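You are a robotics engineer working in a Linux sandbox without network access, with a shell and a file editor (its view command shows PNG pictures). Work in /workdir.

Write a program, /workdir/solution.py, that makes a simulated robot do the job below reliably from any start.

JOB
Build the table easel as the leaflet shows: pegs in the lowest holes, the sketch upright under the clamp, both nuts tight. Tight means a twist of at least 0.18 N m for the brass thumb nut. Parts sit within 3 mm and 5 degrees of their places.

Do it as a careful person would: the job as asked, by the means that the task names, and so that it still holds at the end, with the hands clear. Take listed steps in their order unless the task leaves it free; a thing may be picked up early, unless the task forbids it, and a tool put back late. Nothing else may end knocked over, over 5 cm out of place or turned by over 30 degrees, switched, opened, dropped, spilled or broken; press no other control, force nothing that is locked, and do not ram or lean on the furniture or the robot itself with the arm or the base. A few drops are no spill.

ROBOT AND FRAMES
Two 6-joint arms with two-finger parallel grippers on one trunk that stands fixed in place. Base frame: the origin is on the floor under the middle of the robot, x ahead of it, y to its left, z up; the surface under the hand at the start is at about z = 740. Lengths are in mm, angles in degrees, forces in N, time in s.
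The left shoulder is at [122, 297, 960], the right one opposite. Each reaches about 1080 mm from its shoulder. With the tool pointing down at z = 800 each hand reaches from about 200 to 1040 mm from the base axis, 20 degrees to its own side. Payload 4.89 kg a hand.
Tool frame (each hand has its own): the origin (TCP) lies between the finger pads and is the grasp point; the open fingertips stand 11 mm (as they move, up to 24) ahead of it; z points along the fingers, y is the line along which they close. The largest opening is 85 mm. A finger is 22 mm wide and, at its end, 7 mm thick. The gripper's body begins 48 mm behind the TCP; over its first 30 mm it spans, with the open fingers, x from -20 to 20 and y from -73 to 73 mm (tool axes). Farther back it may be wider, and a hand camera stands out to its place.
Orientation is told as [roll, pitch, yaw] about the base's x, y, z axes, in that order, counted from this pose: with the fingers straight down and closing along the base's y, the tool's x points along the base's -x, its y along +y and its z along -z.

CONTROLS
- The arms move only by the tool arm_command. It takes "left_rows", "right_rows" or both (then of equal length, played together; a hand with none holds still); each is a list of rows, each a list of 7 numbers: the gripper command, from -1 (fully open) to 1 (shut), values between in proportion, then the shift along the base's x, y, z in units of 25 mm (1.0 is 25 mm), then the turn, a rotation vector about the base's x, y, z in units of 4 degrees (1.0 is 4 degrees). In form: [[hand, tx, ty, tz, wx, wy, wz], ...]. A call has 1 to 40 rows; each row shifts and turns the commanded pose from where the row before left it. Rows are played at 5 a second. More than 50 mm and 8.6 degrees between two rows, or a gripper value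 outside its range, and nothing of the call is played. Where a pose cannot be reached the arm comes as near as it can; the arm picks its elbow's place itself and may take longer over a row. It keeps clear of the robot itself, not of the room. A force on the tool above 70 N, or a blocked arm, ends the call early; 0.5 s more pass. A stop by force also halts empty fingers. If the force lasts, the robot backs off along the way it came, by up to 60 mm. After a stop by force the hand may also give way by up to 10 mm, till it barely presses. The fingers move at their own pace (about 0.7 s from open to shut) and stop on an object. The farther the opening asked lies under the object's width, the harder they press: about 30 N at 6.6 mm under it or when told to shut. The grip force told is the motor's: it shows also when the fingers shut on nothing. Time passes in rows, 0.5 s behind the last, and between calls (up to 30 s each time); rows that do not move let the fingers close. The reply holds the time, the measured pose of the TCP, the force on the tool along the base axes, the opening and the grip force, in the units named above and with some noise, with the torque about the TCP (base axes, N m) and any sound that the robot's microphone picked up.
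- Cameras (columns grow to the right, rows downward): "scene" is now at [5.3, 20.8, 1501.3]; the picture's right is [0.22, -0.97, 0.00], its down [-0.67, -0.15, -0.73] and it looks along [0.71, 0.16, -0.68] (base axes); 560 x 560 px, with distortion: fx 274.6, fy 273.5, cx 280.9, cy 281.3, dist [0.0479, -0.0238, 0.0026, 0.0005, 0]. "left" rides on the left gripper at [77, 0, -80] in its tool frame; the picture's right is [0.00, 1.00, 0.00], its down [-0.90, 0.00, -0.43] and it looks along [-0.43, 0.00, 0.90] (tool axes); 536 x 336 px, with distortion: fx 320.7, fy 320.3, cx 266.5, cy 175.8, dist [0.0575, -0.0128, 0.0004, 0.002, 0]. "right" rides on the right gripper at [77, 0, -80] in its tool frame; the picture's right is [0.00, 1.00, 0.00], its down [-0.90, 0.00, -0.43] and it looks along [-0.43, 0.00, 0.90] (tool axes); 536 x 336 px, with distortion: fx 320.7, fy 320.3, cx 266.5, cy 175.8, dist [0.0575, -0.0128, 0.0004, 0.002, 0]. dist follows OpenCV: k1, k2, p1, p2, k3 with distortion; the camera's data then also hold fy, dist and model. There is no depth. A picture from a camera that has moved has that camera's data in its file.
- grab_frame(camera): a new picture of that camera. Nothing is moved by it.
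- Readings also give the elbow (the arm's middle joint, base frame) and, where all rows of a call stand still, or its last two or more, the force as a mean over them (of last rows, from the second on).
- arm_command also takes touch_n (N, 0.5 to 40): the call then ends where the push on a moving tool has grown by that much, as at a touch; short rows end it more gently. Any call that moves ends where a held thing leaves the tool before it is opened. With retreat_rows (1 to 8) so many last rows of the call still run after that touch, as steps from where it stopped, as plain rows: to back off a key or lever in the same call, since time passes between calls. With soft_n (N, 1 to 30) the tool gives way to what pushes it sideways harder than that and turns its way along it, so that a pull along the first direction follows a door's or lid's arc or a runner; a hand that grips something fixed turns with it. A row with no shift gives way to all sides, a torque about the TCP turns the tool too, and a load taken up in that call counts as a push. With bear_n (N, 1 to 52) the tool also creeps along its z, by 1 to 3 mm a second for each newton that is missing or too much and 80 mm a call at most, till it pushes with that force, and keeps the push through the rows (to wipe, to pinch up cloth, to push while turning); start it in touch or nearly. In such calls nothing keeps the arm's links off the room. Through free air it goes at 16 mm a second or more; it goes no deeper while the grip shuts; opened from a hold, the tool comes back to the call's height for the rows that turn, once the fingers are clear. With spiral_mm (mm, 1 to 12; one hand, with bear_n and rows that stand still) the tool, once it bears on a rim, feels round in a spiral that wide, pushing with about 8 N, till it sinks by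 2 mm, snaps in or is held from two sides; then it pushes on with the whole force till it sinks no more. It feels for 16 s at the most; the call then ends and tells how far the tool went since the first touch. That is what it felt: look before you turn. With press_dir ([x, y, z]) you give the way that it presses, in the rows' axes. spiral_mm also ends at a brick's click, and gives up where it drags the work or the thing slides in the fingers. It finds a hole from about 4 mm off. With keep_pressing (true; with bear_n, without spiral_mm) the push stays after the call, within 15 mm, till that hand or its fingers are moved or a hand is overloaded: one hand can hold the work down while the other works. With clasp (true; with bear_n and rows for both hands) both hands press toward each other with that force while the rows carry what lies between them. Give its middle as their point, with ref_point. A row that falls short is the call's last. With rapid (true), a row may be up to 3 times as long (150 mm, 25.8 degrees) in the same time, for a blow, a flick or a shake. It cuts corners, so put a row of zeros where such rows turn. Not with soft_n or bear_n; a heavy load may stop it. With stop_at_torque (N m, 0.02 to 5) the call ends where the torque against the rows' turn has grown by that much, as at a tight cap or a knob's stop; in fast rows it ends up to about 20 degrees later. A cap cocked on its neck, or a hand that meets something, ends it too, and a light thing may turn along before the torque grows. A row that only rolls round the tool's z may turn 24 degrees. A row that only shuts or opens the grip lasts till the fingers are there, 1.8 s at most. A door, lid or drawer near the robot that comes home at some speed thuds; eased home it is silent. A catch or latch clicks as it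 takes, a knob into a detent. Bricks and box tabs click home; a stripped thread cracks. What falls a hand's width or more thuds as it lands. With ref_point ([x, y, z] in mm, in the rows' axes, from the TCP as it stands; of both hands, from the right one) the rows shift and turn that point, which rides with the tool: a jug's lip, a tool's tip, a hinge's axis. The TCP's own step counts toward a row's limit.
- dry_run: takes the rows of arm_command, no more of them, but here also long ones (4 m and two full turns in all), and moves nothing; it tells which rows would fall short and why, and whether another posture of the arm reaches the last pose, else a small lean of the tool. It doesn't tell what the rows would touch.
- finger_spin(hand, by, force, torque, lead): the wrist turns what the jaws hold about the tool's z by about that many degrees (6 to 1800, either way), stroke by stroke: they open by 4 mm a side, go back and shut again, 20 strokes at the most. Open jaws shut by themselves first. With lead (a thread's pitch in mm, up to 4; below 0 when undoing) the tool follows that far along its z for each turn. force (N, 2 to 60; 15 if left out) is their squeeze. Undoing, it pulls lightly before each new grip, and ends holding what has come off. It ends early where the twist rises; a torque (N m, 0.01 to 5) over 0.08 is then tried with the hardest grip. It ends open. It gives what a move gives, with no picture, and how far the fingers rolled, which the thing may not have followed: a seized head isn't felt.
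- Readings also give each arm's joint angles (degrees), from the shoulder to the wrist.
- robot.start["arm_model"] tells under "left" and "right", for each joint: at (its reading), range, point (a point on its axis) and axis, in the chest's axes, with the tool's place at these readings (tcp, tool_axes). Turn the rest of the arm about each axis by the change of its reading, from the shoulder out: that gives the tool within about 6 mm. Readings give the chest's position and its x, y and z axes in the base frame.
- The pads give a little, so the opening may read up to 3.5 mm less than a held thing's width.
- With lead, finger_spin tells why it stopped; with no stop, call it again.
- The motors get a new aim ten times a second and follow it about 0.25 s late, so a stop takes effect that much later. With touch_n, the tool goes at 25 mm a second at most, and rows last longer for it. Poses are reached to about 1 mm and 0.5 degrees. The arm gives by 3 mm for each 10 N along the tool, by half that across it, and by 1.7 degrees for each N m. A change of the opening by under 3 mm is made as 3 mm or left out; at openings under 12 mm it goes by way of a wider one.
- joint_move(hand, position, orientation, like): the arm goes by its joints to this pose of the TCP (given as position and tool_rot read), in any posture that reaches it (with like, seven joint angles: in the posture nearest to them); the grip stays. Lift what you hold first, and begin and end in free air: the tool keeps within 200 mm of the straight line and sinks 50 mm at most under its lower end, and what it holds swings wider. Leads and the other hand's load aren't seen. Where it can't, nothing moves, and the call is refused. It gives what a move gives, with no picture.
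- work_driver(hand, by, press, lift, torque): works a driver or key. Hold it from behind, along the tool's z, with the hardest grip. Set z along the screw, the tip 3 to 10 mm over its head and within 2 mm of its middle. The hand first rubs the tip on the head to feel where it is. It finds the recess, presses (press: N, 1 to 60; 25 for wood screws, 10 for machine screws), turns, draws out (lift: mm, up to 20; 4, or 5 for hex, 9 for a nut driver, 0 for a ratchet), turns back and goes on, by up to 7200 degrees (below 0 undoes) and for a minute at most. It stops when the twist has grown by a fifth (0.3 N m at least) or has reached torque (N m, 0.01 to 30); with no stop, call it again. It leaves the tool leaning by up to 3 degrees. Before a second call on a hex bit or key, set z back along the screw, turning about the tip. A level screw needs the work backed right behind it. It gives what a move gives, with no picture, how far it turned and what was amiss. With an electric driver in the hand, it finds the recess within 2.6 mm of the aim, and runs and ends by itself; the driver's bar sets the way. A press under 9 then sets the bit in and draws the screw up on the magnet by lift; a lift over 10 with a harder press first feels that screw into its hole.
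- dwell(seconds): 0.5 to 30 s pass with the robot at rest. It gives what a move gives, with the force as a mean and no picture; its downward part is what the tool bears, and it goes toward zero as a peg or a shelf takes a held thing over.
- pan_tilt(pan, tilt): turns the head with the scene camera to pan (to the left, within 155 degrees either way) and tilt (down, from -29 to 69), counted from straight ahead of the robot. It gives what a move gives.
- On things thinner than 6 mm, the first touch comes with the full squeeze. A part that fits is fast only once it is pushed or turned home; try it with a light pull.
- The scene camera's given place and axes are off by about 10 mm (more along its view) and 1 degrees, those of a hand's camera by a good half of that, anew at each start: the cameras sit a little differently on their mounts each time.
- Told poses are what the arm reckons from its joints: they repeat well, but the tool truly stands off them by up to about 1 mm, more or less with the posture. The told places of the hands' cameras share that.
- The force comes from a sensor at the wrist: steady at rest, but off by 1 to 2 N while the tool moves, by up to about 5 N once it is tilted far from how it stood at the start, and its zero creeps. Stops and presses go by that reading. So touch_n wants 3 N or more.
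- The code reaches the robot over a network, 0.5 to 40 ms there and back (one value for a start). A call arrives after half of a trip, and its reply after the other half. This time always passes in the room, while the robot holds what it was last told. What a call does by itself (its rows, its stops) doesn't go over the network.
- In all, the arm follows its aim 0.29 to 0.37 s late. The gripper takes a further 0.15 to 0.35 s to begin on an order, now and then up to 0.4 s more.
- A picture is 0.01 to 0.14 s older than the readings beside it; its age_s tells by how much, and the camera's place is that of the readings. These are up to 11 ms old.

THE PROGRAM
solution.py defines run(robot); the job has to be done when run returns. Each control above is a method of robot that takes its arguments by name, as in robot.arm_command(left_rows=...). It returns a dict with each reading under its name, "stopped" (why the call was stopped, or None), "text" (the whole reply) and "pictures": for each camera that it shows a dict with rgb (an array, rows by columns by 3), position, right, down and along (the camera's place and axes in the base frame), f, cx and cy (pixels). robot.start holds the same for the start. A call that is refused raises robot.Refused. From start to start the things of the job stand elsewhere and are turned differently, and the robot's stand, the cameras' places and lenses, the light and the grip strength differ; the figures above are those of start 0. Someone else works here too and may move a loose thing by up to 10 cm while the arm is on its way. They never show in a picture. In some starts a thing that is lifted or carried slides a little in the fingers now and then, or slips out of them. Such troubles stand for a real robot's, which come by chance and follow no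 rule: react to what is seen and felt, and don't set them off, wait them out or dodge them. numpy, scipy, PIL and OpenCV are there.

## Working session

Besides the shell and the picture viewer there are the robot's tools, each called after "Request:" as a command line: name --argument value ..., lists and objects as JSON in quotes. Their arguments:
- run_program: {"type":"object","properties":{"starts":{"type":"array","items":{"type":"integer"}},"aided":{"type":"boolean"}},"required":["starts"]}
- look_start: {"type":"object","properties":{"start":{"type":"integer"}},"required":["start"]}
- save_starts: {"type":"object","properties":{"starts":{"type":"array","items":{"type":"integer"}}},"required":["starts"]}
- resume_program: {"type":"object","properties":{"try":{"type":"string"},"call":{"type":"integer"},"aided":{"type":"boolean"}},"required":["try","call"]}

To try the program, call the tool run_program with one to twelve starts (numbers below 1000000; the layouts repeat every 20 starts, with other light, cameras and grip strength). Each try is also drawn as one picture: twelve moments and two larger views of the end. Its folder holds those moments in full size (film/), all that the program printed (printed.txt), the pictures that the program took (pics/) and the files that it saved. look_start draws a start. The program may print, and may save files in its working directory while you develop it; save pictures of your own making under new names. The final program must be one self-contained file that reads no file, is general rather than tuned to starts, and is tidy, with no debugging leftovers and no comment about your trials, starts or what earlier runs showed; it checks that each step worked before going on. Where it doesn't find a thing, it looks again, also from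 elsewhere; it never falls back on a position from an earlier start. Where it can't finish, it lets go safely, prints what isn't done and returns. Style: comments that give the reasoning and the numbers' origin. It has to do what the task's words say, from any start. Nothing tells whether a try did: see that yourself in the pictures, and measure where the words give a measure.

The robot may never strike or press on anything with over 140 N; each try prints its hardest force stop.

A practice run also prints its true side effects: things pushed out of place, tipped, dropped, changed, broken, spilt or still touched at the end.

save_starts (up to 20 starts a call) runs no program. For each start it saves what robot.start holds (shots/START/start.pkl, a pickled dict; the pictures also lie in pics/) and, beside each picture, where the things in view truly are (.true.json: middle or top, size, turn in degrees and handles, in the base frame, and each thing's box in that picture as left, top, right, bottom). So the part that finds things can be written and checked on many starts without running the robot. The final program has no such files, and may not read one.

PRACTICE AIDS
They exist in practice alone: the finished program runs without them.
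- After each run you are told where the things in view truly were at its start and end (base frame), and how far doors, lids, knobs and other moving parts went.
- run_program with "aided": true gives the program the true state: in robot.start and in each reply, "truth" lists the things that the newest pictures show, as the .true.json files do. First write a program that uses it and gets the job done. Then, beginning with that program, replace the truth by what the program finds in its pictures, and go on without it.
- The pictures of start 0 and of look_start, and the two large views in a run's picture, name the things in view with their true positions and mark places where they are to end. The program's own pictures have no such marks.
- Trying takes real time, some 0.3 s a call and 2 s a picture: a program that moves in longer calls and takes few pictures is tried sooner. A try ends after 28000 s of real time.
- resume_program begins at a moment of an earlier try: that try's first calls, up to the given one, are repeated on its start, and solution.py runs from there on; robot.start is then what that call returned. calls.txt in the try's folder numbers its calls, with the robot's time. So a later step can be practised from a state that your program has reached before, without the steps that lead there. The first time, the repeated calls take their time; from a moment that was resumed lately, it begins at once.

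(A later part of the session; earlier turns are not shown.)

Request:
resume_program --try "026_start40" --call 188

```text
start 40: the program ran to its end; ended at 334 s after 2 calls; force stops 0; side effects: ez base is still touched; ez peg1 is still touched; picture: runs/027_start40/film.png
truly, at the start (base frame, mm): easel base middle [752.0, 100.0, 770.0], turned 88.0 degrees; canvas ledge middle [644.0, 440.0, 749.0], turned -88.0 degrees; sketched canvas middle [778.0, -161.0, 811.0], turned -98.0 degrees; canvas clamp middle [729.0, 328.0, 749.0], turned -80.0 degrees; top rail middle [807.0, 420.0, 746.0], turned -88.0 degrees; steel water cup middle [534.0, 151.0, 765.0], turned -10.0 degrees; easel upright middle [515.0, 489.0, 748.0], turned 4.0 degrees; ledge peg middle [927.0, -76.0, 764.0], turned 23.0 degrees; brass washer middle [533.0, -111.0, 769.0], turned -97.0 degrees; easel upright middle [579.0, 470.0, 748.0], turned -2.0 degrees; ledge peg middle [609.0, -35.0, 764.0], turned -93.0 degrees; brass washer middle [527.0, -166.0, 769.0], turned -97.0 degrees; brass thumb nut middle [514.0, -240.0, 767.0], turned -97.0 degrees; brass thumb nut middle [569.0, -246.0, 767.0], turned -97.0 degrees; small parts block middle [549.0, -183.0, 754.0], turned -97.0 degrees; canvas holder middle [778.0, -161.0, 755.0], turned -98.0 degrees
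truly, at the end (base frame, mm): easel base middle [650.0, 111.0, 770.0], turned -110.0 degrees; canvas ledge middle [644.0, 440.0, 749.0], turned -88.0 degrees; sketched canvas middle [778.0, -161.0, 811.0], turned -98.0 degrees; canvas clamp middle [729.0, 328.0, 749.0], turned -80.0 degrees; top rail middle [807.0, 420.0, 746.0], turned -88.0 degrees; steel water cup middle [534.0, 151.0, 765.0], turned -10.0 degrees; easel upright middle [674.0, 40.0, 888.0], turned -110.0 degrees; easel upright middle [714.0, 151.0, 888.0], turned -110.0 degrees; ledge peg middle [643.0, 50.0, 833.0], turned 69.0 degrees; small parts block middle [549.0, -183.0, 754.0], turned -97.0 degrees; canvas holder middle [778.0, -161.0, 755.0], turned -98.0 degrees
time_s: 333.6
left_position: [605.7, -5.2, 784.7]
left_tool_rot: [-0.5, 43.2, -80.2]
left_contact_force: [-8.1, 8.4, 46.1]
left_still pressing with: 48
left_ft_torque: [0.65, 0.36, 0.15]
left_width: 0.0
left_gripper_force: 28.9
left_joint angles: [36.2, 60.4, 0.0, 52.6, 78.6, 118.0, -35.0]
left_elbow: [354.0, 196.0, 1170.1]
right_position: [619.7, 59.6, 838.7]
right_tool_rot: [1.4, 57.1, 161.3]
right_contact_force: [-6.5, -1.2, 3.0]
right_ft_torque: [0.43, 0.29, 0.23]
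right_width: 14.0
right_gripper_force: 39.0
right_joint angles: [44.4, 50.9, 0.0, 92.1, 176.4, 139.3, -131.9]
right_elbow: [291.0, -184.0, 1227.9]
right hand out of reach, approached as far as the arm can: row 1 (row 1: the arm would meet the other arm; short by 4.0 mm and 0.0 degrees)
right joints allow a turn about the tool's z of: [0.0, -40.0]
chest position: [-1.1, 0.1, 960.1]
chest axes: [[1.0, 0.0, 0.0013], [0.0, 1.0,
{'stopped': None, 'text': 'right hand would fall short: row 1, 2, 3, 4 (row 1: the arm would meet the other arm; short by 4.0 mm and 0.0 degrees; no clear posture reaches the last pose from here; it does with the tool turned by [-8.0, 3.0, -13.0] degrees about the base axes)', 'right hand would fall short': 'row 1, 2, 3, 4 (row 1: the arm would meet the other arm; short by 4.0 mm and 0.0 degrees; no clear posture reaches the last pose from here; it does with the tool turned by [-8.0, 3.0, -13.0] degrees about the base axes)'}
right hand would fall short: row 1, 2, 3, 4 (row 1: the arm would meet the other arm; short by 4.0 mm and 0.0 degrees; no clear posture reaches the last pose from here; it does with the tool turned by [-8.0, 3.0, -13.0] degrees about the base axes)
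```

```bash
cd /workdir/dev && cat > /tmp/a.py <<'E'
import sys; sys.path.insert(0,'/workdir/dev')
from t_dbg import *
W=world(0); L,R=W.arms
def P(p,r): return shift(*p)@turn(Rotation.from_euler('xyz',r,degrees=True).as_rotvec(degrees=True))@DOWN
A=P([605.7,-5.2,784.7],[-0.5,43.2,-80.2]); B=P([619.7,59.6,838.7],[1.4,57.1,161.3])
a=L.balls(A,0,L.posture(A)[1]); b=R.balls(B,14,R.posture(B)[1])
D=cdist(a[:,:3],b[:,:3])-a[:,3:]-b[:,3]
for k in np.argsort(D.ravel())[:6]:
    i,j=divmod(k,len(b)); print(round(D[i,j],1),i,apply(inv(A),a[i,:3]),a[i,3],j,apply(inv(B),b[j,:3]),b[j,3])
big=(a[:,3:]>39)&(b[:,3]>39); print(D[big].min())
E
python3 /tmp/a.py
```

```text
31.1 50 [ 188.27   -1.08 -172.73] 52.0 7 [ 81.  -0. -89.] 20.0
32.5 7 [ 81.   0. -89.] 20.0 42 [  7.    41.92 -51.4 ] 12.0
38.2 7 [ 81.   0. -89.] 20.0 43 [  7.    48.38 -67.68] 12.0
39.3 7 [ 81.   0. -89.] 20.0 41 [  7.  21. -22.] 12.0
41.9 49 [ 230.31  -36.78 -162.99] 52.0 7 [ 81.  -0. -89.] 20.0
42.0 47 [ 314.39 -108.16 -143.53] 52.0 57 [  -0.04   -0.   -242.06] 52.0
41.96976441812754
```

```bash
cd /workdir/dev && cat > /tmp/b.py <<'E'
import sys; sys.path.insert(0,'/workdir/dev')
from vw import *
import collections
res=collections.defaultdict(list)
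for f in sorted(glob.glob('/workdir/runs/026_start4[02678]/v*.pkl')):
    d=pickle.load(open(f,'rb'))
    if any(h is not None for *_,h in d['things']): continue
    W,a,v=load('',f)
    for t in W.things:
        if t.kind in('holder','leaflet','unknown') or (t.place is not None and t.kind!='base'): continue
        c=apply(inv(v.pose),t.middle())
        if not(60<c[2]<260 and abs(c[0])<.5*c[2] and abs(c[1])<.45*c[2]): continue
        z0=t.outline()[:,2].min()-W.table
        rest={'canvas':8,'washer':28,'nut':20}.get(t.kind,0)
        t.pose=moved(t.pose,(0,0,rest-z0+(.5 if t.kind=='peg' else 0)))
        piv=shift(*t.middle())
        m,e=fit([v],[t],piv,(10,10,5,.01,.01,5),W.solids([t]),(10,6,4,2.5,2.5))
        if e>.6: res[t.kind].append(((inv(piv)@m@piv)[2,3],W.table-740,c[2],f.split('/')[3][-2:]+d['side'][0]))
for k,r in res.items(): print(k,len(r),'dz med %.2f'%np.median([x[0] for x in r]),'abs med %.2f'%np.median([x[0]+x[1] for x in r]),' '.join('%s:%.1f'%(x[3],x[0]) for x in r))
E
python3 /tmp/b.py
```

```text
base 19 dz med 0.40 abs med 1.75 40l:0.9 40l:-0.5 40l:0.0 42r:0.1 42r:0.4 42r:0.4 42l:0.7 42r:-0.3 46l:1.0 46r:0.6 46r:0.6 47r:0.4 47r:-0.2 47r:0.1 47r:-0.3 48r:1.7 48l:-1.0 48l:0.2 48r:1.1
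cup 9 dz med -0.68 abs med -0.41 40l:0.3 40r:-2.7 42r:-0.5 42r:-1.1 46r:-1.1 47r:1.2 47r:-0.7 47r:-0.6 48l:-2.2
upright 5 dz med -2.09 abs med -0.29 40l:-2.5 40l:-2.2 46l:-0.7 47l:-1.7 48l:-2.1
peg 23 dz med -2.84 abs med -2.48 40l:-3.4 40r:-2.7 42r:-2.6 42r:-3.7 42l:-2.8 42r:-2.5 42r:-2.8 42r:-4.8 42r:-2.7 46r:-3.2 46r:-3.3 46l:-5.0 46l:-4.5 46l:-4.8 46l:-1.4 46r:-2.9 47r:-2.5 47r:-2.8 48l:-4.3 48r:-2.5 48l:-3.1 48r:-1.9 48r:-1.8
ledge 7 dz med -1.90 abs med -0.20 40l:-3.7 42l:-1.3 42l:-1.2 47l:-2.1 47l:-2.2 47l:-1.9 48r:-1.7
washer 13 dz med 1.37 abs med 3.22 42r:1.0 42r:1.2 42r:1.2 42r:1.3 47r:1.6 47r:1.4 47r:1.2 48r:2.1 48r:1.6 48r:1.6 48r:1.4 48r:0.3 48r:1.5
canvas 3 dz med -1.24 abs med 0.07 42r:-1.2 47r:-1.9 48r:-1.1
clamp 4 dz med -1.18 abs med 0.66 42l:-0.5 47l:-1.2 47l:-1.2 48l:-1.3
rail 5 dz med -2.02 abs med -0.60 42l:-1.7 47l:-3.5 47l:-1.6 48l:-2.4 48l:-2.0
block 15 dz med -2.46 abs med -0.45 42r:-3.0 42r:-2.8 42r:-2.5 42r:-2.8 42r:-3.2 47r:-2.5 47r:-2.5 47r:-2.2 47r:-2.7 47r:-2.2 48r:-1.9 48r:-1.8 48r:-1.9 48r:-1.6 48r:-1.9
nut 12 dz med 0.41 abs med 1.27 42r:0.4 42r:-0.9 42r:0.4 42r:0.5 42r:0.4 47r:0.6 47r:-0.8 47r:0.7 47r:-0.5 47r:0.7 48r:0.7 48r:-0.5
```

```bash
cd /workdir/dev && cat > /tmp/c.py <<'E'
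import sys; sys.path.insert(0,'/workdir/dev')
from vw import *
import collections
def parts():
    out={}
    s=Shape(); s.box((240,160,18),shift(0,0,9)); S=np.array(s.samples)
    for name,sel in (('plate top',S[:,2]>17.9),('plate bottom',S[:,2]<.1)):
        q=Shape(); q.samples=list(S[sel]); q.solids=SHAPES['base'].solids; out[name]=q
    s=Shape(); s.box((190,38,44),SOCKETS@shift(0,0,-22),skip=('-z',)); S=np.array(s.samples)
    q=Shape(); q.samples=list(S[apply(inv(SOCKETS),S[:,:3])[:,2]>-.1]); q.solids=SHAPES['base'].solids; out['block top']=q
    q=Shape(); [q.rim(SOCKETS@shift(side*SPAN),22.5,16.5) for side in(-1,1)]; q.solids=SHAPES['base'].solids; out['sockets']=q
    q=Shape(); q.ring(RECESS,44.4); q.solids=SHAPES['base'].solids; out['recess']=q
    return out
P=parts()
for st in (40,42,46,47,48):
    log_=open(f'/workdir/runs/026_start{st}/log.txt').read().split('\n')
    t1=[float(l.split()[0]) for l in log_ if l.endswith('checkpoint 1')][0]; t2=[float(l.split()[0]) for l in log_ if l.endswith('checkpoint 2')][0]
    ck=pickle.load(open(f'/workdir/runs/026_start{st}/state_02.pkl','rb'))
    V={'left':[],'right':[]}
    for f in sorted(glob.glob(f'/workdir/runs/026_start{st}/v*.pkl')):
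        d=pickle.load(open(f,'rb'))
        if t1<d['time']<=t2+.1:
            W,a,v=load('',f); a.mount=ck['arms'][d['side']=='right'][0]; v.hang(); V[d['side']].append(v)
    things=[Thing(k,p) for k,p,_ in ck['things']]; base=things[0]
    for side,vs in V.items():
        scr=[s for t in things[1:] for s in t.solids()]
        B=base.pose.copy(); B[2,3]=741.5
        m,e=fit(vs,[Thing('base',B)],B,(5,5,3,.001,.001,2),scr); B=m@B; o='%d%s base z %.1f |'%(st,side[0],B[2,3]-740)
        for n,sh in P.items():
            x,tr=adjust([(v,sh,scr) for v in vs],lambda x:[inv(v.pose)@B@shift(*x) for v in vs],(2,2,3),(3,2.5))
            o+=' %s %.1f (y%.1f)'%(n,B[2,3]-740+x[2],x[1])
        for t in things[1:]:
            if t.kind in('block','ledge','rail','clamp'):
                piv=shift(*t.middle()); m,e=fit(vs,[t],piv,(5,5,4,.001,.001,3),[s for o_ in things if o_ is not t for s in o_.solids()])
                if e>.6: o+=' %s %.1f'%(t.kind[:2],Thing(t.kind,m@t.pose).outline()[:,2].min()-740)
        print(o)
E
python3 /tmp/c.py; cd /workdir/runs/026_start48; python3 -c "
import cv2
im=cv2.imread('s017_trouble.jpg'); cv2.imwrite('/workdir/m0.png',cv2.convertScaleAbs(cv2.resize(im[100:420,300:860],None,fx=2,fy=2),alpha=1.8))"
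```

```text
40l base z 1.2 | plate top 1.1 (y0.0) plate bottom 4.1 (y-0.5) block top 1.5 (y-0.3) sockets 1.2 (y-0.1) recess 1.4 (y0.3) bl -1.2 le -1.0 cl 0.1 ra -1.0
40r base z 2.3 | plate top 2.4 (y0.0) plate bottom 3.6 (y0.2) block top 2.5 (y-0.3) sockets 2.2 (y-0.1) recess 2.2 (y0.2) bl -0.5 le -0.6 cl 0.6 ra -0.7
42l base z 0.3 | plate top 0.3 (y-0.0) plate bottom 2.3 (y-0.3) block top 0.4 (y-0.2) sockets 0.2 (y-0.1) recess 0.0 (y0.2) bl -1.2 le -1.7 cl -1.6 ra -1.7
42r base z 0.3 | plate top 0.1 (y0.0) plate bottom 3.3 (y-0.2) block top 0.9 (y-0.5) sockets 0.4 (y-0.1) recess 0.5 (y0.3) bl -2.7 le -0.9 cl 1.4 ra -1.1
46l base z 3.0 | plate top 3.1 (y-0.1) plate bottom 2.9 (y0.5) block top 3.1 (y-0.3) sockets 3.0 (y-0.0) recess 2.7 (y0.1) bl 1.5 le -0.8 cl -1.4 ra -0.4
46r base z 1.5 | plate top 1.6 (y-0.1) plate bottom 1.8 (y0.2) block top 1.8 (y-0.3) sockets 1.5 (y0.1) recess 1.0 (y0.2) bl -0.3 le -0.4 cl -0.9 ra -0.8
47l base z 2.1 | plate top 2.3 (y-0.1) plate bottom 2.9 (y0.0) block top 2.1 (y-0.1) sockets 1.9 (y0.1) recess 2.1 (y0.0) bl -0.1 le 0.6 cl 1.3 ra 0.8
47r base z 2.0 | plate top 2.0 (y-0.0) plate bottom 3.0 (y-0.1) block top 2.0 (y-0.1) sockets 1.9 (y0.0) recess 1.8 (y0.1) bl -0.1 le 0.7 cl 1.5 ra 1.1
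48l base z 1.4 | plate top 1.5 (y-0.1) plate bottom 1.8 (y0.1) block top 1.5 (y-0.1) sockets 1.2 (y0.1) recess 0.9 (y0.1) bl -0.8 le -0.4 cl 0.7 ra 0.4
48r base z 2.1 | plate top 2.2 (y-0.0) plate bottom 3.4 (y-0.2) block top 2.3 (y-0.2) sockets 1.9 (y0.1) recess 1.7 (y0.2) bl -0.2 le 0.3 cl -0.0 ra 0.6
```

View /workdir/m0.png

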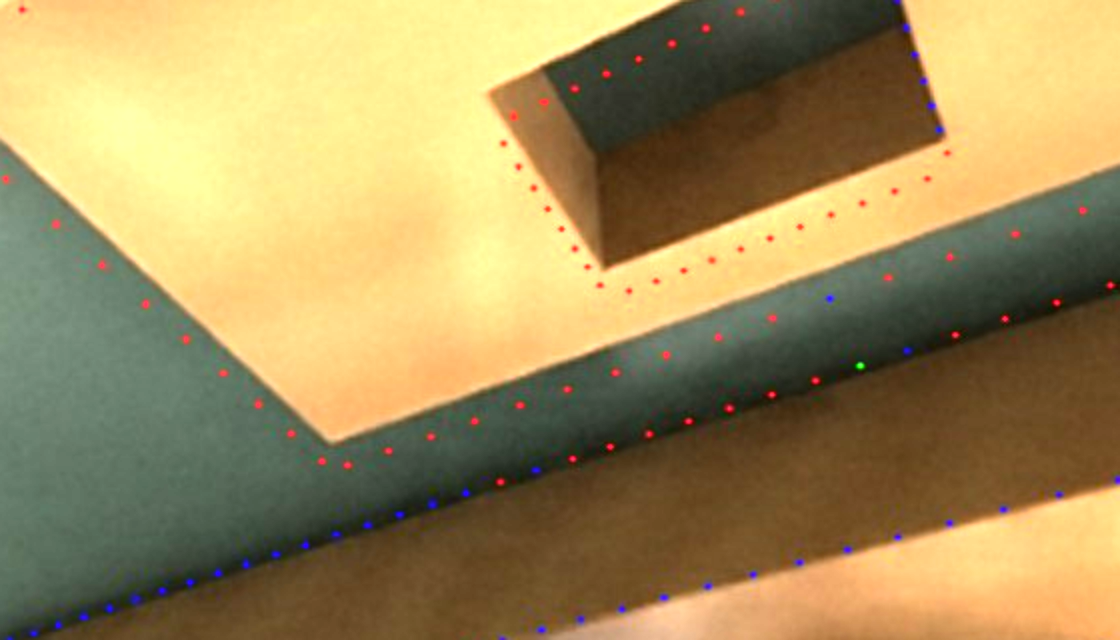

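```bash
cd /workdir/dev && cat > /tmp/d.py <<'E'
import sys; sys.path.insert(0,'/workdir/dev')
from vw import *
last=None
for f in sorted(glob.glob('/workdir/runs/026_start4[02678]/v*.pkl')):
    d=pickle.load(open(f,'rb'))
    h=[(k,h) for k,_,_,h in d['things'] if h is not None]
    if not h or h[0][0]!='upright': last=None; continue
    W,a,v=load('',f); t=a.load
    if last is None: last=t.held
    t.pose=a.pose@last; P0=t.pose; scr=W.solids([t]); t.pose=P0
    o=''
    for i in range(5):
        m,e=fit([v],[t],a.pose@shift(0,0,12),(2,.3,2,.3,3,.3),scr,(12,6,3,2.5)); t.pose=m@t.pose
    x=untwist(inv(P0)@t.pose)
    print(f.split('/')[3][-2:],d['time'],'foot',x[:3],'rot',x[3:],'%.2f'%e, 'lean',round(np.degrees(np.arccos(-last[2,2]))))
E
python3 /tmp/d.py; cd /workdir/runs/026_start47; python3 -c "
import sys; sys.path.insert(0,'/workdir/dev')
from mont import mont
import glob
mont(sorted(glob.glob('*line_upright.jpg'))[:4],'/workdir/m0.png',2,0.7)"
```

```text
40 142.5 foot [-0.55  0.47 -0.68] rot [ 2.1  -0.14 -0.  ] 0.79 lean 38
40 143.9 foot [-0.57 -0.08 -0.76] rot [ 1.79 -0.1   0.03] 0.81 lean 38
40 160.7 foot [-0.96 -1.9  -0.38] rot [-0.28  0.13 -0.04] 0.94 lean 38
40 167.9 foot [-0.9   1.21 -0.68] rot [ 2.25  0.08 -0.01] 0.87 lean 38
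40 239.2 foot [-0.84  0.07 -0.45] rot [1.97 0.03 0.01] 0.84 lean 38
40 240.6 foot [-0.82 -0.49 -0.45] rot [1.53 0.03 0.05] 0.85 lean 38
40 271.6 foot [-1.03 -2.86  0.01] rot [-0.88  0.21 -0.03] 0.70 lean 62
40 273.0 foot [-1.01 -2.62  0.03] rot [-0.68  0.17 -0.03] 0.70 lean 62
42 180.9 foot [-0.17  0.02  0.16] rot [0.3  0.09 0.07] 0.91 lean 38
42 182.4 foot [-0.14  0.96 -0.  ] rot [1.23 0.07 0.03] 0.81 lean 38
42 216.2 foot [-0.    0.83 -0.36] rot [ 1.54  0.02 -0.01] 0.85 lean 38
42 217.6 foot [ 0.09  0.52 -0.24] rot [ 1.05 -0.05  0.01] 0.87 lean 38
46 186.1 foot [-1.29 -0.59  0.11] rot [0.38 0.32 0.04] 0.88 lean 38
46 187.4 foot [-1.2   0.31 -0.21] rot [1.41 0.26 0.02] 0.78 lean 38
46 197.7 foot [-1.13  2.29  0.27] rot [ 1.86  0.2  -0.03] 0.81 lean 38
46 204.8 foot [-1.23  3.28 -0.19] rot [ 3.01  0.3  -0.03] 0.87 lean 38
46 284.5 foot [-1.28  0.7  -0.61] rot [1.86 0.36 0.01] 0.81 lean 38
46 285.9 foot [-1.31  0.47 -0.43] rot [ 1.45  0.36 -0.02] 0.75 lean 38
46 319.8 foot [-1.45  1.4  -2.07] rot [2.83 0.44 0.01] 0.85 lean 38
46 321.1 foot [-1.37  0.97 -1.99] rot [ 2.42  0.37 -0.02] 0.79 lean 38
47 136.8 foot [-0.15  0.57 -0.39] rot [1.45 0.06 0.04] 0.85 lean 38
47 138.2 foot [-0.13  0.21 -0.21] rot [ 1.    0.05 -0.03] 0.83 lean 38
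47 170.1 foot [-0.19  1.09 -0.51] rot [2.6  0.1  0.01] 0.71 lean 50
47 171.5 foot [-0.2   0.73 -0.49] rot [2.66 0.12 0.02] 0.72 lean 50
47 180.5 foot [-0.09  2.5  -0.16] rot [ 3.25  0.07 -0.01] 0.72 lean 50
47 187.2 foot [-0.02  2.27  0.11] rot [ 1.39  0.09 -0.01] 0.85 lean 50
47 255.9 foot [ 0.45 -1.08 -0.62] rot [ 0.82 -0.26  0.  ] 0.70 lean 50
47 257.3 foot [ 0.54  0.47 -0.75] rot [ 2.16 -0.36 -0.05] 0.69 lean 50
48 146.7 foot [-0.17  0.17 -1.52] rot [ 1.83  0.09 -0.01] 0.83 lean 38
48 148.2 foot [-0.09 -0.35 -1.03] rot [ 0.85  0.04 -0.01] 0.85 lean 38
48 181.5 foot [-0.07  0.77 -0.94] rot [2.05 0.07 0.01] 0.84 lean 38
48 182.9 foot [-0.01 -0.23 -0.73] rot [0.93 0.02 0.02] 0.83 lean 38
```

View /workdir/m0.png

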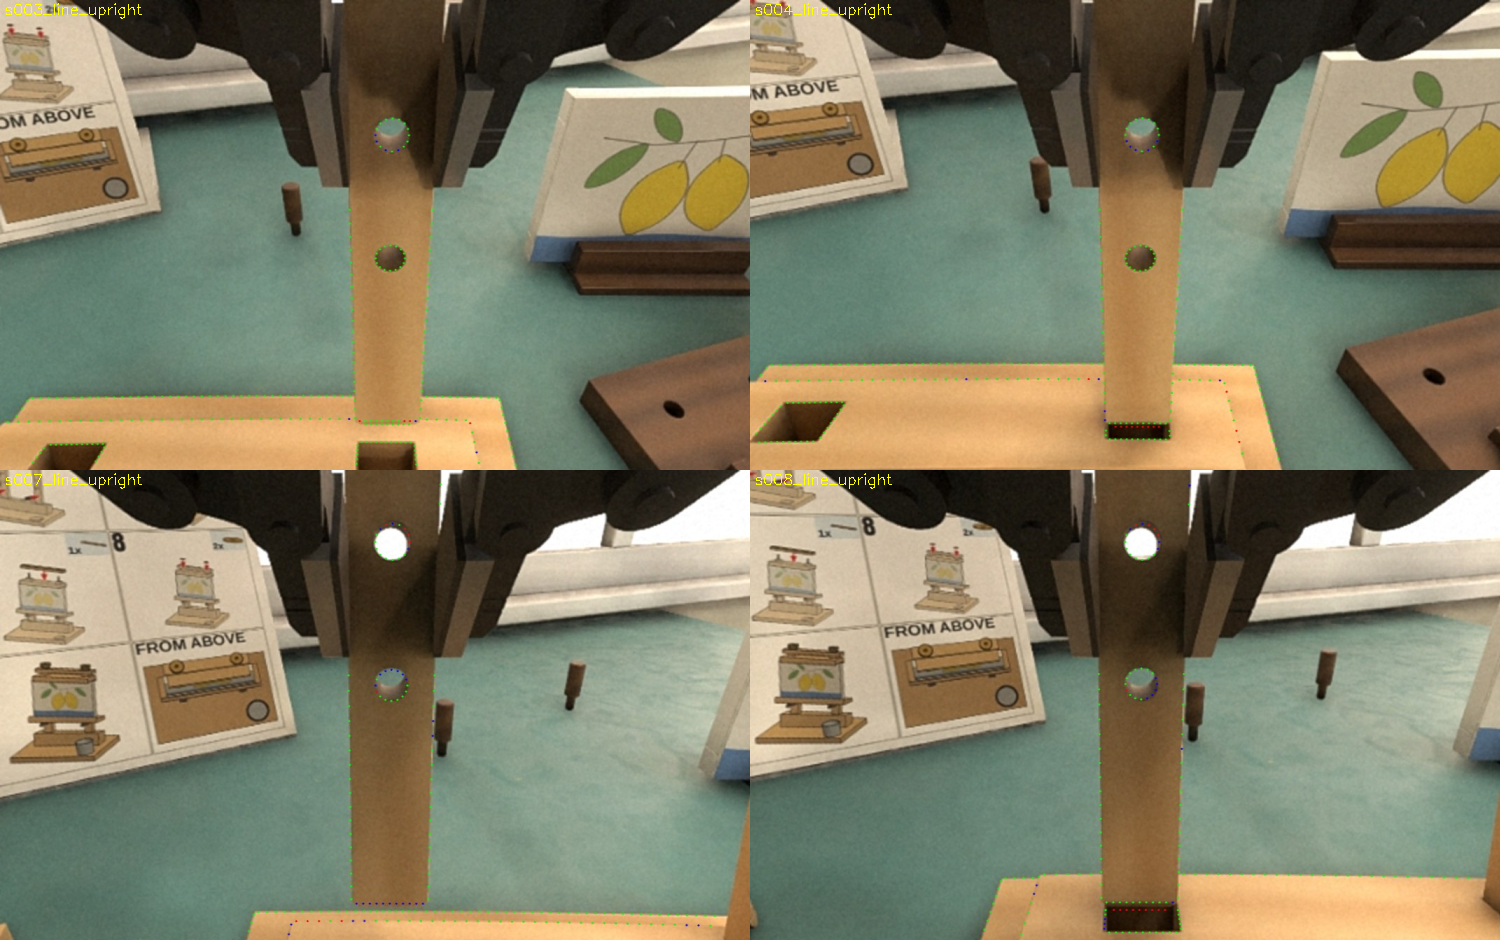

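```bash
cd /workdir/runs; python3 /workdir/dev/lp.py '026_start4[27]' nut '^\S+ (\[|spin|#|result)' | sed 's/\] \[[^]]*\] [0-9.]*$/]/' | cut -c1-210 | head -44; python3 /workdir/dev/lp.py '026_start42' washer '^\S+ (\[|down|shut|result)' | cut -c1-110 | head -12
```

```text
-- 026_start42 640.4 take nut right merit -3.6 cost 0.0 opening 48
674.2 [ 0.2 -0.06 10.18 0.06 -0.32 -0.05] [0. 0. 0.]
675.1 [ 0.77 -0.01 8.95 -0.04 -0.32 -0.05] [-0.2 0.1 3.2]
743.6 # right ['fingers rolled: 1210.0', 'strokes: 7']
743.6 spin [ 0.43 1.11 5.63 -0.41 0.31 -50.56] 40.80 [-1.16 0.51 0.92] [-0.06 -0.19 0.04]
808.4 # right ['fingers rolled: 900.0', 'strokes: 6']
808.4 spin [ 0.12 -0.19 2.76 0.35 -0.16 -0.38] 40.30 [-2.11 0.71 0.68] [-0.09 -0.36 0.04]
835.5 # right ['fingers rolled: 152.0', 'strokes: 3', 'stopped: the twist at the wrist rose to the torque asked for']
835.5 spin [ 0.36 0.77 1.06 -0.34 -0.45 -76.03] 39.10 [-0.99 0.34 1.37] [-0.02 -0.16 0.03]
838.4 result [-0.7 -0.41 0.86 -0.16 0.02 -0. ] 0.91
-- 026_start42 838.4 take nut right merit 0.0 cost 0.0 opening 48
863.7 [-0.11 0.36 9.46 0.16 0.13 0.39] [0. 0. 0.]
864.6 [-0.22 0.01 7.05 0.16 0.13 0.39] [ 0.4 -0.28 -0.16]
865.5 [0.09 0.21 5.26 0.06 0.13 0.39] [-0. -0.59 0.4 ]
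866.4 [0.08 0.05 5.01 0.26 0.13 0.39] [-0.1 -0.82 5.85]
932.0 # right ['fingers rolled: 950.0', 'strokes: 6']
932.0 spin [-0.42 -0.74 3.09 -0.62 -0.27 49.46] 40.80 [-1.2 0.99 1.04] [-0.14 -0.24 0.05]
996.6 # right ['fingers rolled: 900.0', 'strokes: 6']
996.6 spin [ 0.62 -0.12 2.67 0.25 -0.35 -0.36] 40.80 [-0.78 0.6 0.44] [-0.09 -0.2 0.02]
1034.1 # right ['fingers rolled: 302.0', 'strokes: 4', 'stopped: the twist at the wrist rose to the torque asked for']
1034.1 spin [ 0.2 -0.5 0.64 0.44 -0.02 -80.79] 40.30 [-0.94 -0.19 0.33] [ 0.04 -0.18 0. ]
1036.9 result [-0.37 0.86 -0.27 -0.06 -0.06 -0. ] 0.93
-- 026_start47 645.1 take nut right merit -2.3 cost 0.0 opening 48
676.0 [ 0.14 0.37 8.9 -0.14 0.13 0.37] [0. 0. 0.]
676.9 [-0.34 0.32 6.82 -0.05 0.18 0.37] [-0.5 -0.11 -1.15]
677.7 [-0.46 0.23 6.75 -0.05 0.18 0.37] [-0.65 0.19 4.01]
744.4 # right ['fingers rolled: 1160.0', 'strokes: 7']
744.4 spin [ -1.77 -0.36 3.12 0.18 0.68 -99.96] 40.80 [ 0.32 -0.68 0.59] [0.08 0.03 0.02]
807.9 # right ['fingers rolled: 900.0', 'strokes: 6']
807.9 spin [-0.12 -0.67 1.75 0.92 -0.14 0.33] 40.80 [ 0.07 -0.23 0.49] [ 0.03 -0.01 0.03]
833.8 # right ['fingers rolled: 104.0', 'strokes: 3', 'stopped: the twist at the wrist rose to the torque asked for']
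833.8 spin [ -0.36 0.71 0.19 0.35 -0.42 -108.25] 40.40 [ 0.51 -0.22 0.71] [0.03 0.03 0.03]
836.5 result [-1.25 1.26 -1.01 -0.24 -0. -0. ] 0.94
-- 026_start47 836.5 take nut right merit 0.0 cost 0.0 opening 48
861.3 [ 0.23 0.18 10.51 0.1 0.06 0.14] [0. 0. 0.]
862.1 [0.3 0.7 8.37 0.1 0.06 0.14] [0.26 0.16 0.13]
863.0 [ 0.57 -0.05 6.31 0. -0.03 0.12] [0.24 0.07 2.86]
863.9 [0.53 0.27 6.27 0. 0.06 0.14] [ 0.43 -0.72 7.39]
927.3 # right ['fingers rolled: 930.0', 'strokes: 6']
927.3 spin [ 0.53 -1.29 2.48 0.76 0.07 30.04] 40.80 [-0.01 -0.52 0.61] [ 0.08 -0.05 0. ]
990.7 # right ['fingers rolled: 900.0', 'strokes: 6']
990.7 spin [ 1.56 0.88 1.12 -0.85 0.08 0.49] 40.80 [-0.07 -0.25 1.06] [ 0.04 -0.05 0.03]
1028.0 # right ['fingers rolled: 305.0', 'strokes: 4', 'stopped: the twist at the wrist rose to the torque asked for']
1028.0 spin [ -1.15 -1.31 0.52 0.23 -0.36 -64.95] 40.40 [ 0.1 -0.21 0.41] [ 0.06 -0.02 0.02]
-- 026_start42 570.6 take washer right merit -7.7 cost 0.0 opening 43
581.7 down [ 0.52 -0.68 -1.19 0. 0.2 -0.43] [-0.8 0. 0.3] None
583.4 shut [ 0.52 -0.68 -1.09 0. 0.2 -0.43] 20.90 26.30 [-0.79 0.4 0.52]
598.8 [-0.61 0.34 12.22 0.14 0.16 0.21] [0. 0. 0.] [0. 0. 0.] 19.20
599.7 [-0.14 -0.56 9.38 0.16 0.17 0.3 ] [-0.56 -0.9 -0.81] [ 0.13 -0.06 -0.01] 19.20
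600.6 [ 0.23 -0.66 6.76 0.16 0.27 0.3 ] [ 1.14 -0.5 -0.42] [ 0.06 0.16 -0.01] 19.20
601.5 [-0.11 -0.57 4.28 0.16 0.17 0.3 ] [ 0.34 -0.4 -0.37] [ 0.07 0.04 -0. ] 19.20
602.4 [ 0.44 -0.27 4.17 0.16 0.27 0.3 ] [0.81 0.21 5.24] [ 0.01 0.05 -0. ] 19.20
606.7 result [-0.27 -0.49 -1.05 -0.09 0.02 -0. ] 0.89
-- 026_start42 606.7 take washer right merit -4.6 cost 0.0 opening 43
615.3 down [-0.45 -0.34 0.22 -0. -0.1 -0.03] [-0.9 -0.4 1. ] None
617.0 shut [-0.45 -0.34 0.22 0. -0.1 0.07] 20.90 25.60 [-0.76 -0.2 1.11]
```

```bash
cd /workdir/dev && cat > /tmp/e1.py <<'E'
from ed import *
f='p3_parts.py'
sub(f,'SOCKET_DEPTH = 35.0','PLATE = 19.8            # the top of the base\'s plate, which stands on low feet\nSOCKET_DEPTH = 36.0')
sub(f,'shift(0, 28.8, 55.5)','shift(0, 28.6, 57.3)')
sub(f,'RECESS = shift(82, -50, 18)','RECESS = shift(82, -50, PLATE)')
sub(f,'    s.box((240, 160, 18), shift(0, 0, 9))\n','    s.box((240, 160, 17), shift(0, 0, PLATE - 8.5))\n    s.solids.append((shift(0, 0, 1.5), np.array([110.0, 70.0, 1.5])))\n')
sub(f,'turned_shape((0, 2, 20.7, 20.7), bore=6.4)','turned_shape((0, 2, 21, 21), bore=6.4)')
sub(f,'(4.5, 15, 25.6, 24.8)','(4.5, 15, 25.8, 25)')
sub(f,'(0.5, 16, 7.7, 7.7), (16.5, 47.3, 13.8, 13.8)','(0.5, 16, 7.7, 7.7), (16.5, 47.3, 13.7, 13.7)')
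f='p7_sight.py'
sub(f,'"peg": (DARK, [0, 18],','"peg": (DARK, [0, PLATE],')
f='p5_arm.py'
sub(f,'''        self.load = self.grip = None    # the thing in the fingers, and how it is held
''','''        self.load = self.hold = None    # the thing in the fingers, and how it was taken
        self.gripped = None             # its pose in the tool frame, going by the grip alone
        self.lost = False               # whether it has slipped out
''')
sub(f,'''            if reply["stopped"] or (short and "bear_n" not in options):
''','''            if self.load and "left the tool" in str(reply["stopped"]):
                self.lost = True
                raise Trouble("the %s has slipped out of the fingers" % self.load.kind)
            if reply["stopped"] or (short and "bear_n" not in options):
''')
f='p8_hands.py'
between(f,'        # Leaning, the pads take the washer','        "nut"','''        # The fingers pass the washer on both sides of its ridge. Leaning, the pads take it
        # near their lower corners.
        "washer": [(shift(0, 0, -3), 21, 0, 0, 0), (shift(-5, 0, -4.5), 21, 22, 0, 2), (shift(5, 0, -4.5), 21, -22, 0, 3)],
''')
sub(f,'all_round(30 if kind in ROUND else','all_round(15 if kind == "washer" else 30 if kind in ROUND else')
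sub(f,'''        arm.load, thing.held = thing, inv(grip.tool @ twist(off * [1, 0, 1, 0, 1, 0]))
        arm.grip, arm.hold = grip, hold._replace(source=thing.pose)
''','''        arm.gripped = thing.held = inv(grip.tool @ twist(off * [1, 0, 1, 0, 1, 0]))
        arm.load, arm.hold = thing, hold._replace(source=thing.pose)
''')
between(f,'    def in_hand(','    def let_go','''    def in_hand(self, arm, view):
        """Measure how the load lies between the pads. The camera sees their plane edge-on, so
        it tells the load's tilt to 2 degrees only and its depth to 1.5 mm. The grip tells more,
        as the load rested level at a known height, unless the picture shows that it has slid."""
        thing = arm.load
        if arm.width < arm.hold.grip.width - 3.5:
            arm.lost = True
            raise Trouble("the %s has slipped out of the fingers" % thing.kind)
        screens = self.solids([thing])
        up = (arm.gripped @ inv(arm.hold.source))[:3, 2]
        pads = arm.pose @ shift(0, 0, 12) @ ry(np.degrees(np.arctan2(up[0], up[2])))

        def trial(sigma, slide=(0, 0, 0)):
            pose = pads @ shift(slide[0], 0, slide[1]) @ ry(slide[2]) @ inv(pads) @ arm.pose @ arm.gripped
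            move, edges = fit([view], [Thing(thing.kind, pose)], pads, sigma, screens, (12, 6, 3, 2.5))
            return edges, move @ pose

        edges, pose = trial((1.5, 0.3, 0.25, 0.1, 0.08, 0.2))
        slides = [(0, 0, 0)] + [size * step for size in (-12, -6, 6, 12) for step in np.eye(3)]
        best, slid = max((trial((3, 0.3, 3, 0.2, 4, 0.2), slide) for slide in slides), key=lambda found: found[0])
        log("  in hand", untwist(inv(pads) @ pose @ inv(arm.pose @ arm.gripped) @ pads), edges, "loose", untwist(inv(pads) @ slid @ inv(arm.pose @ arm.gripped) @ pads)[[0, 2, 4]], best)  #DEV
        if best > max(edges + 0.15, 0.5):
            log("  SLID")  #DEV
            pose = slid
            arm.gripped = inv(arm.pose) @ slid
        thing.held = inv(arm.pose) @ pose

''')
sub(f,'arm.jaws(arm.grip.width + spare)','arm.jaws(arm.hold.grip.width + spare)')
f='p9_job.py'
sub(f,'RECESS @ shift(0, 0, -9)','RECESS @ shift(0, 0, -11)')
between(f,'FITTINGS = {','# Where a part is tried','''FITTINGS = {
    "upright": Fitting([SOCKET_DEPTH], 0, 20, [(0, 0, 25), (0, 0, 5)]),
    "peg": Fitting([16], 0, 26, [(0, 0, 25), (0, 0, 5)]),
    "ledge": Fitting([STUD_TIP - LEDGE_Z, POST - LEDGE_Z], 0, 5, [(0, 42, 25)]),
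    "canvas": Fitting([6], 0, 3, [(0, 15, 25)]),
    "clamp": Fitting([49, 21, 6], 0, 6, [(0, 55, 25), (70, 55, 25)]),
    "rail": Fitting([STUD_TIP - POST], 0, 6, [(0, 40, 25), (70, 40, 25)]),
    "washer": Fitting([10], 4.5, 3, [(0, 0, 27), (0, 25, 14), (0, -25, 14)]),
    "nut": Fitting([8], 5.3, 3, [(0, 0, 27), (0, 25, 14), (0, -25, 14)]),
    "cup": Fitting([11, 7], 0, 9, [(0, 0, 40)]),
}
''')
sub(f,'''            touch = self.base.pose @ shift(x, y, 18 + lean / 5)''','''            touch = self.base.pose @ shift(x, y, PLATE + lean / 5)''')
sub(f,'''            if self.room_along(arm, poses, obstacles, 0, enough=12) < 12 or self.room_along(arm, poses, with_base, 0) < 5:
                continue
            poses, tried = self.route(arm, poses[-1]), tried + 1
            if poses is None and tried < 12:
                continue
            if poses is None or arm.play(poses):
                break
''','''            if self.room_along(arm, poses, obstacles, 0, enough=12) < 12 or self.room_along(arm, poses, with_base, 0) < 5:
                continue
            # While the hand presses, its aim lies some 22 mm under the plate's top.
            if not self.guard_allows(arm, [poses[-1], touch, moved(touch, (0, 0, -22))], busy):
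                continue
            poses, tried = self.route(arm, poses[-1]), tried + 1
            if poses is None and tried < 12:
                continue
            if poses is None or arm.play(poses):
                break
''')
between(f,'    def press(','    def seat(','''    def press(self, arm, goal, fitting, idle):
        """Go along the goal's z until the push is reached, in short steps at the gates, and
        give way to what pushes or twists the load aside. idle: the force and torque in free
        air. Returns how far the load then is from its place."""
        axes, drag, strains = goal[:3, :3], 0, 0
        for _ in range(80):
            load = arm.pose @ arm.load.held
            left = (inv(goal) @ load)[2, 3]
            force = (arm.force - idle[0]) @ axes
            torque = arm.torque - idle[1] + np.cross(arm.pose[:3, 3] - load[:3, 3], arm.force - idle[0]) / 1000
            log("    ", untwist(inv(goal) @ load), force, torque @ axes, arm.width)  #DEV
            # A snug part's drag grows with depth. At the first rim it is still under 9 N, and
            # at the end 5 N more than the last drag show that the part is home.
            inside = fitting.stop + 1.5 < left < fitting.gates[0] - 2
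            push = min(fitting.push, np.inf if inside else 9 if left > fitting.gates[0] - 2 else drag + 5)
            strains += force[2] > push
            if strains > (3 if inside and arm.load.kind == "upright" else 0) or left < fitting.stop - (3 if fitting.stop == 0 else 6):
                break
            drag = max(force[2], 0) if inside else drag
            step = min(left - gate - 1 for gate in fitting.gates + [-1] if left > gate - 5)
            step = 0 if force[2] > push else np.clip(step, 2.5, np.clip(fitting.gates[0] / 4, 2.5, 18))
            # The arm bends by 0.15 mm a newton sideways; under 1.5 N and 0.08 N m the readings
            # are noise. A part that jams is eased by 4 degrees a N m, twice the arm's own give.
            give = np.where(np.abs(force[:2]) > 1.5, 0.15 * force[:2], 0)
            ease = np.clip(4 * torque, -0.8, 0.8) * (np.abs(torque) > 0.08) * (inside and force[2] > 3)
            about = shift(*load[:3, 3])
            aim = moved(about @ turn(ease) @ inv(about) @ arm.aim, axes @ [*give, -step])
            stopped = arm.line(aim, 4.5, touch_n=push + 4)
            if stopped:
                log("    stopped", stopped, arm.force)  #DEV
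                strains += 1
        return (inv(goal) @ arm.pose @ arm.load.held)[2, 3]

    def insert(self, arm, goal, fitting):
        """Press the load home; where it lands on a rim, lift it and try beside that spot."""
        thing, height = arm.load, fitting.gates[0] + 2
        for tries, (dx, dy) in enumerate(PROBES):
            across = arm.pose[:3, 1]
            aim = moved(goal, dx * np.cross(goal[:3, 2], across) + dy * across)
            arm.settle(aim @ shift(0, 0, height) @ inv(thing.held))
            left = self.press(arm, aim, fitting, (arm.force, arm.torque))
            # Heights are good to 1.5 mm, so the same one again and again may well be the end.
            if left < fitting.stop + 2.5 + 0.2 * tries:
                return
            log("  stuck", dx, dy, left)  #DEV
            height = left + 3
            if min(abs(left - gate) for gate in fitting.gates) > 4.5:
                break
            arm.line(moved(arm.pose, 3 * goal[:3, 2]))
        raise Trouble("the %s sticks %.0f mm short of its place" % (thing.kind, left))

    def drive(self, arm, goal, fitting, place):
        """Push a peg home. Its hole catches it from 0.7 mm off only, finer than the arm steps,
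        so from the rim it is felt in. Once in, it is never pulled: the upright would come too."""
        thing = arm.load
        arm.settle(goal @ shift(0, 0, fitting.gates[0] + 2) @ inv(thing.held))
        idle = arm.force, arm.torque
        for _ in range(4):
            left = self.press(arm, goal, fitting, idle)
            if left > fitting.gates[0] - 2:
                arm.play([arm.aim] * 5, bear_n=8, spiral_mm=3.5, press_dir=[float(v) for v in -goal[:3, 2]])
                log("  spiral", untwist(inv(goal) @ arm.pose @ thing.held), arm.force - idle[0])  #DEV
                continue
            # The base may have slid, so the depth is measured on the upright itself.
            goal = self.line_up(arm, place, [])
            left = (inv(goal) @ arm.pose @ thing.held)[2, 3]
            log("  depth", left)  #DEV
            if left < 1.8:
                break
        if left > fitting.gates[0] - 2:
            raise Trouble("the peg does not find its hole")

''')
sub(f,'''        self.insert(arm, goal, fitting)
        if thing.kind == "nut":''','''        if thing.kind == "peg":
            self.drive(arm, goal, fitting, place)
        else:
            self.insert(arm, goal, fitting)
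        if thing.kind == "nut":''')
sub(f,'[station(), home, home @ shift(0, 0, -RETREAT)]','[station(), goal @ shift(0, 0, -15) @ inv(thing.held), home @ shift(0, 0, -RETREAT)]')
sub(f,'''        move, edges = fit(views, easel, self.base.pose, CLOSE_UP, self.solids(easel))''','''        move, edges = fit(views, easel, self.base.pose, CLOSE_UP, self.solids(easel), (14, 8, 4, 2.5))''')
between(f,'    def screw(','    # -- After','''    def screw(self, arm):
        """The stud's pitch is 1 mm, so the nut takes six turns. It is tightened to 0.28 N m,
        which leaves the sensor's 0.03 N m of noise three times over the 0.18 asked for."""
        for _ in range(5):
            top = arm.pose  #DEV
            arm.read(arm.robot.finger_spin(hand=arm.side, by=1800, force=20, torque=0.28, lead=1.0))
            arm.aim = arm.pose
            log("    spin", untwist(inv(top) @ arm.pose), arm.width, arm.force, arm.torque)  #DEV
            if arm.reply["stopped"]:
                break

''')
sub(f,'''            if arm.load and arm.width < arm.grip.width - 3.5:
                self.things.remove(arm.load)
                arm.load = None
            if arm.way_out is not None:
                if not arm.load and arm.squeeze > 10 and arm.width > 1:
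                    arm.jaws(arm.width + 12)
''','''            if arm.lost:        # it is taken to lie under the hand until it is found again
                self.solids()
                thing, arm.load, arm.lost = arm.load, None, False
                thing.pose = moved(thing.pose, (0, 0, self.table - thing.outline()[:, 2].min()))
            if not arm.load and arm.opening == 0 and arm.width > 1:
                arm.jaws(arm.width + 12)
            if arm.way_out is not None:
''')
sub(f,'while tasks and troubles < 4:','while tasks and troubles < 6:')
sub(f,'''    for arm in job.arms:
        job.park(arm)''','''    print("left:", [t[0] for t in tasks])  #DEV
    for arm in job.arms:
        job.park(arm)''')
f='p6_room.py'
sub(f,'    def travel(self','''    def guard_allows(self, arm, poses, busy):
        """Whether the robot's own guard, which keeps the arms wider apart than their shapes
        need, lets one arm go through the poses and then the other through the busy ones."""
        other = self.other(arm)
        poses = [moved(poses[0], (0, 150 * arm.sign, 150))] + poses
        reply = arm.robot.dry_run(**{arm.side + "_rows": arm.rows(poses + poses[-1:] * len(busy)),
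                                     other.side + "_rows": other.rows([other.aim] * len(poses) + busy)})
        log("  guard", reply["text"][:150])  #DEV
        return not any(key.endswith("would fall short") for key in reply)

    def travel(self''')
f='p8_hands.py'
sub(f,'''        if not -3.5 < arm.width - grip.width < 2:
''','''        if not -3.5 < arm.width - grip.width < 2:
            arm.jaws(hold.opening)
''')
f='x_dev.py'
sub(f,"if not l.startswith(('left','right','chest','head','time_s'))]","if not l.startswith(('left_','right_','left joints','right joints','chest','head','time_s'))]")
sub(f,"def extra(a): return [l for","def extra(a): return [l.split('; the commanded')[0].replace('the force on the tool changed by as much as was asked','TOUCH') for")
between(f,"        if pl is not None and k!='base' and k!='cup':","        if k=='base'","")
between(f,"    B=[t for t in W.things if t.kind=='block']","    return st","")
f='t_plan.py'
sub(f,'self.grip.width','self.hold.grip.width')
sub(f,"    def sight(s,arm,thing): pass\n","    def sight(s,arm,thing): pass\n    def guard_allows(s,*a): return True\n")
E
PYTHONPATH=. python3 /tmp/e1.py && grep -n "arm.grip\b\|\.grip\." p*.py | head; sed -i 's/W.table=W.base.pose\[2,3\]/W.base.pose=moved(W.base.pose,(0,0,740-W.base.pose[2,3])); W.table=740./' t_plan.py t_dbg.py; (timeout 550 python3 t_plan.py 0 1 2 3 4 5 6 7 8 9 > /tmp/pa.txt 2>&1 &  timeout 550 python3 t_plan.py 10 11 12 13 14 15 16 17 18 19 > /tmp/pb.txt 2>&1; wait); cat /tmp/pa.txt /tmp/pb.txt
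```

```text
p8_hands.py:74:Hold = collections.namedtuple("Hold", "merit arm grip opening place source", defaults=[None] * 3)
p8_hands.py:93:                poses = [moved(pose @ hold.grip.entry, (0, 0, dz)) for dz in (0, 25, HOVER)]
p8_hands.py:94:                if poses[0][2, 2] > -0.4 or self.room_along(arm, poses[:1], obstacles, hold.grip.width, close=True) < ENOUGH:
p8_hands.py:98:                    width = hold.grip.width + spare
p8_hands.py:181:        if arm.width < arm.hold.grip.width - 3.5:
p8_hands.py:204:        arm.jaws(arm.hold.grip.width + spare)
0  bas:L0>(650,110) base(650,110,-20) | upr:L-0 upr:L-3 peg:R-1 [60|108,-12,30] peg:R-2 [-60|-108,-12,30] led:L0 can:R-2 cla:L0 rai:L0 was:L-8 was:R-8 nut:L-3 nut:R-2 cup:L-2 rows 1186 74s
1  led:L0>(726,456) upr:R-15>(632,-608) upr:L-1>(870,389) bas:L-2>(680,130) base(680,130,0) | upr:L-1 upr:R-2 peg:R-2 [60|-45,-55,15] peg:R-3 [-60|-108,-12,30] led:L0 can:R-3>(660,-450) can:R-5 cla:L-2 rai:L-7 was:L-13 was:R-13 nut:R0>(629,-209) nut:L-2 nut:R0>(629,-209) nut:L-5 cup:R-3 rows 1662 66s
2  cup:R-1>(599,-269) peg:R0>(600,-359) bas:R-2>(630,-40) base(630,-40,0) | upr:L-1 upr:L0 peg:R-3 [60|-45,-55,15] peg:R-2 [-60|-108,-12,30] led:L0 can:R-1 cla:L-1 rai:L-2 was:R-9 was:R-6 nut:R-3 nut:R0 cup:R-2 rows 1219 66s
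3  bas:L0>(600,0) base(600,0,0) | upr:L-1 upr:L0 peg:R-2 [60|-45,-55,15] peg:R-2 [-60|-108,-12,30] led:L-4 can:R0 cla:L0 rai:L0 was:L-8 was:R-6 nut:R-3 nut:R0 cup:R-2 rows 1115 46s
4  led:L-3>(818,477) upr:R-22>(877,-319) cup:R-2>(660,-420) bas:L-4>(680,150) base(680,150,0) | upr:L0 upr:R-10 peg:R-2 [60|-45,-55,15] peg:L-7>(629,-239) peg:R-3 [-60|-108,-12,30] led:L-6 can:R-6 cla:L0 rai:L-4 was:L-9 was:L-11 nut:R0>(629,-239) nut:L-3 nut:R0>(629,-239) nut:L-5 cup:R-3 rows 1729 65s
5  led:L-9>(698,450) upr:R-24>(540,-421) bas:L-4>(600,150) base(600,150,0) | upr:L0 upr:R-2 peg:R-2 [60|-45,-55,15] peg:R-2 [-60|-108,-12,30] led:L0 can:R-4 cla:L0 rai:L0 was:L-7 was:L-8 nut:L-2 nut:L-2 cup:R-6 rows 1292 48s
6  cup:R-0>(600,-480) peg:R-1>(659,150) bas:L-3>(630,-50) base(630,-50,0) | upr:L-1 upr:L0 peg:L-2 [60|108,-12,30] peg:R-2 [-60|-108,-12,30] led:L0 can:R0 cla:L-5 rai:L-3 was:R-9 was:R-6 nut:R-3 nut:R0 cup:R-2 rows 1257 55s
7  bas:R0>(600,0) base(600,0,-20) | upr:L-1 upr:L-2 peg:R0 [60|-45,-55,15] peg:R-1 [-60|-108,-12,30] led:L0 can:R0 cla:L-0 rai:L-0 was:R-8 was:R-6 nut:R-2 nut:R0 cup:R-2 rows 1118 50s
8  bas:R0>(630,-50) base(630,-50,0) | upr:L-1 upr:L-1 peg:L-3 [60|108,-12,30] peg:R-2 [-60|-108,-12,30] led:R-10 can:R0 cla:L-1 rai:L-3 was:R-9 was:R-7 nut:R-3 nut:R0 cup:R-2 rows 1106 39s
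10  cup:R0>(570,-149) peg:R-1>(570,-269) bas:R-6>(600,80) base(600,80,0) | upr:L-4 upr:L-19>(599,291) upr:L-1 peg:R-2 [60|-45,-55,15] peg:R-2 [-60|-108,-12,30] led:L0 can:R-1 cla:L0 rai:L0 was:R-12 was:R-7 nut:L-6 nut:R-1 cup:R-2 rows 1272 92s
11  upr:L-9>(628,381) cup:R-1>(569,-300) bas:L-5>(600,70) base(600,70,0) | upr:L0 upr:L0 peg:R-2 [60|-45,-55,15] peg:R-2 [-60|-108,-12,30] led:L0 can:R-1 cla:L0 rai:L0 was:L-11 was:R-7 nut:L-7 nut:R-1 cup:R-2 rows 1269 50s
12  bas:L-0>(640,-30) base(640,-30,-29) | upr:L-4  !!!! no hand can bring a upright to its place rows 165 31s
13  cup:R0>(600,-389) bas:L0>(630,30) base(630,30,0) | upr:L-0 upr:L-1 peg:R-2 [60|-45,-55,15] peg:L-6 [-60|45,-55,15] led:L0 can:R-1 cla:L0 rai:L0 was:R-11 was:R-7 nut:R-13>(600,270) nut:L0 nut:R-1 cup:R-2 rows 1261 55s
14  bas:L0>(600,0) base(600,0,0) | upr:L-3 upr:L-3 peg:R-2 [60|-45,-55,15] peg:R-2 [-60|-108,-12,30] led:L0 can:R0 cla:L0 rai:L0 was:L-9 was:R-6 nut:R-3 nut:R0 cup:R-2 rows 1089 51s
15  base(674,117,18) | upr:L0 upr:L-0 peg:L-3 [60|-75,-55,15] peg:L-6 [-60|45,-55,15] led:L0 can:L-5 cla:L0 rai:L-7 was:L-7 was:L-10 nut:L-2 nut:L-6 cup:R-2 rows 1051 46s
16  cup:R0>(599,-390) bas:L0>(600,80) base(600,80,0) | upr:L-1 upr:L-1 peg:R-2 [60|-45,-55,15] peg:R-2 [-60|-108,-12,30] led:L-4 can:R-3 cla:L-2 rai:L0 was:L-8 was:R-7 nut:L-4 nut:R-1 cup:R-2 rows 1153 44s
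17  upr:L-0>(607,172) bas:R0>(600,-20) base(600,-20,0) | upr:L-1 upr:L0 peg:R-3 [60|-45,-55,15] peg:R-2 [-60|-108,-12,30] led:L-0 can:R0 cla:L-0 rai:L-0 was:R-8 was:R-6 nut:R-2 nut:R0 cup:R-2 rows 1198 58s
18  peg:R-0>(599,-150) bas:L0>(600,50) base(600,50,0) | upr:L-0 upr:L0 peg:L-2 [60|108,-12,30] peg:R-2 [-60|-108,-12,30] led:L0 can:R-0 cla:L0 rai:L0 was:R-11 was:R-6 nut:L-11 nut:R0 cup:R-2 rows 1193 90s
```

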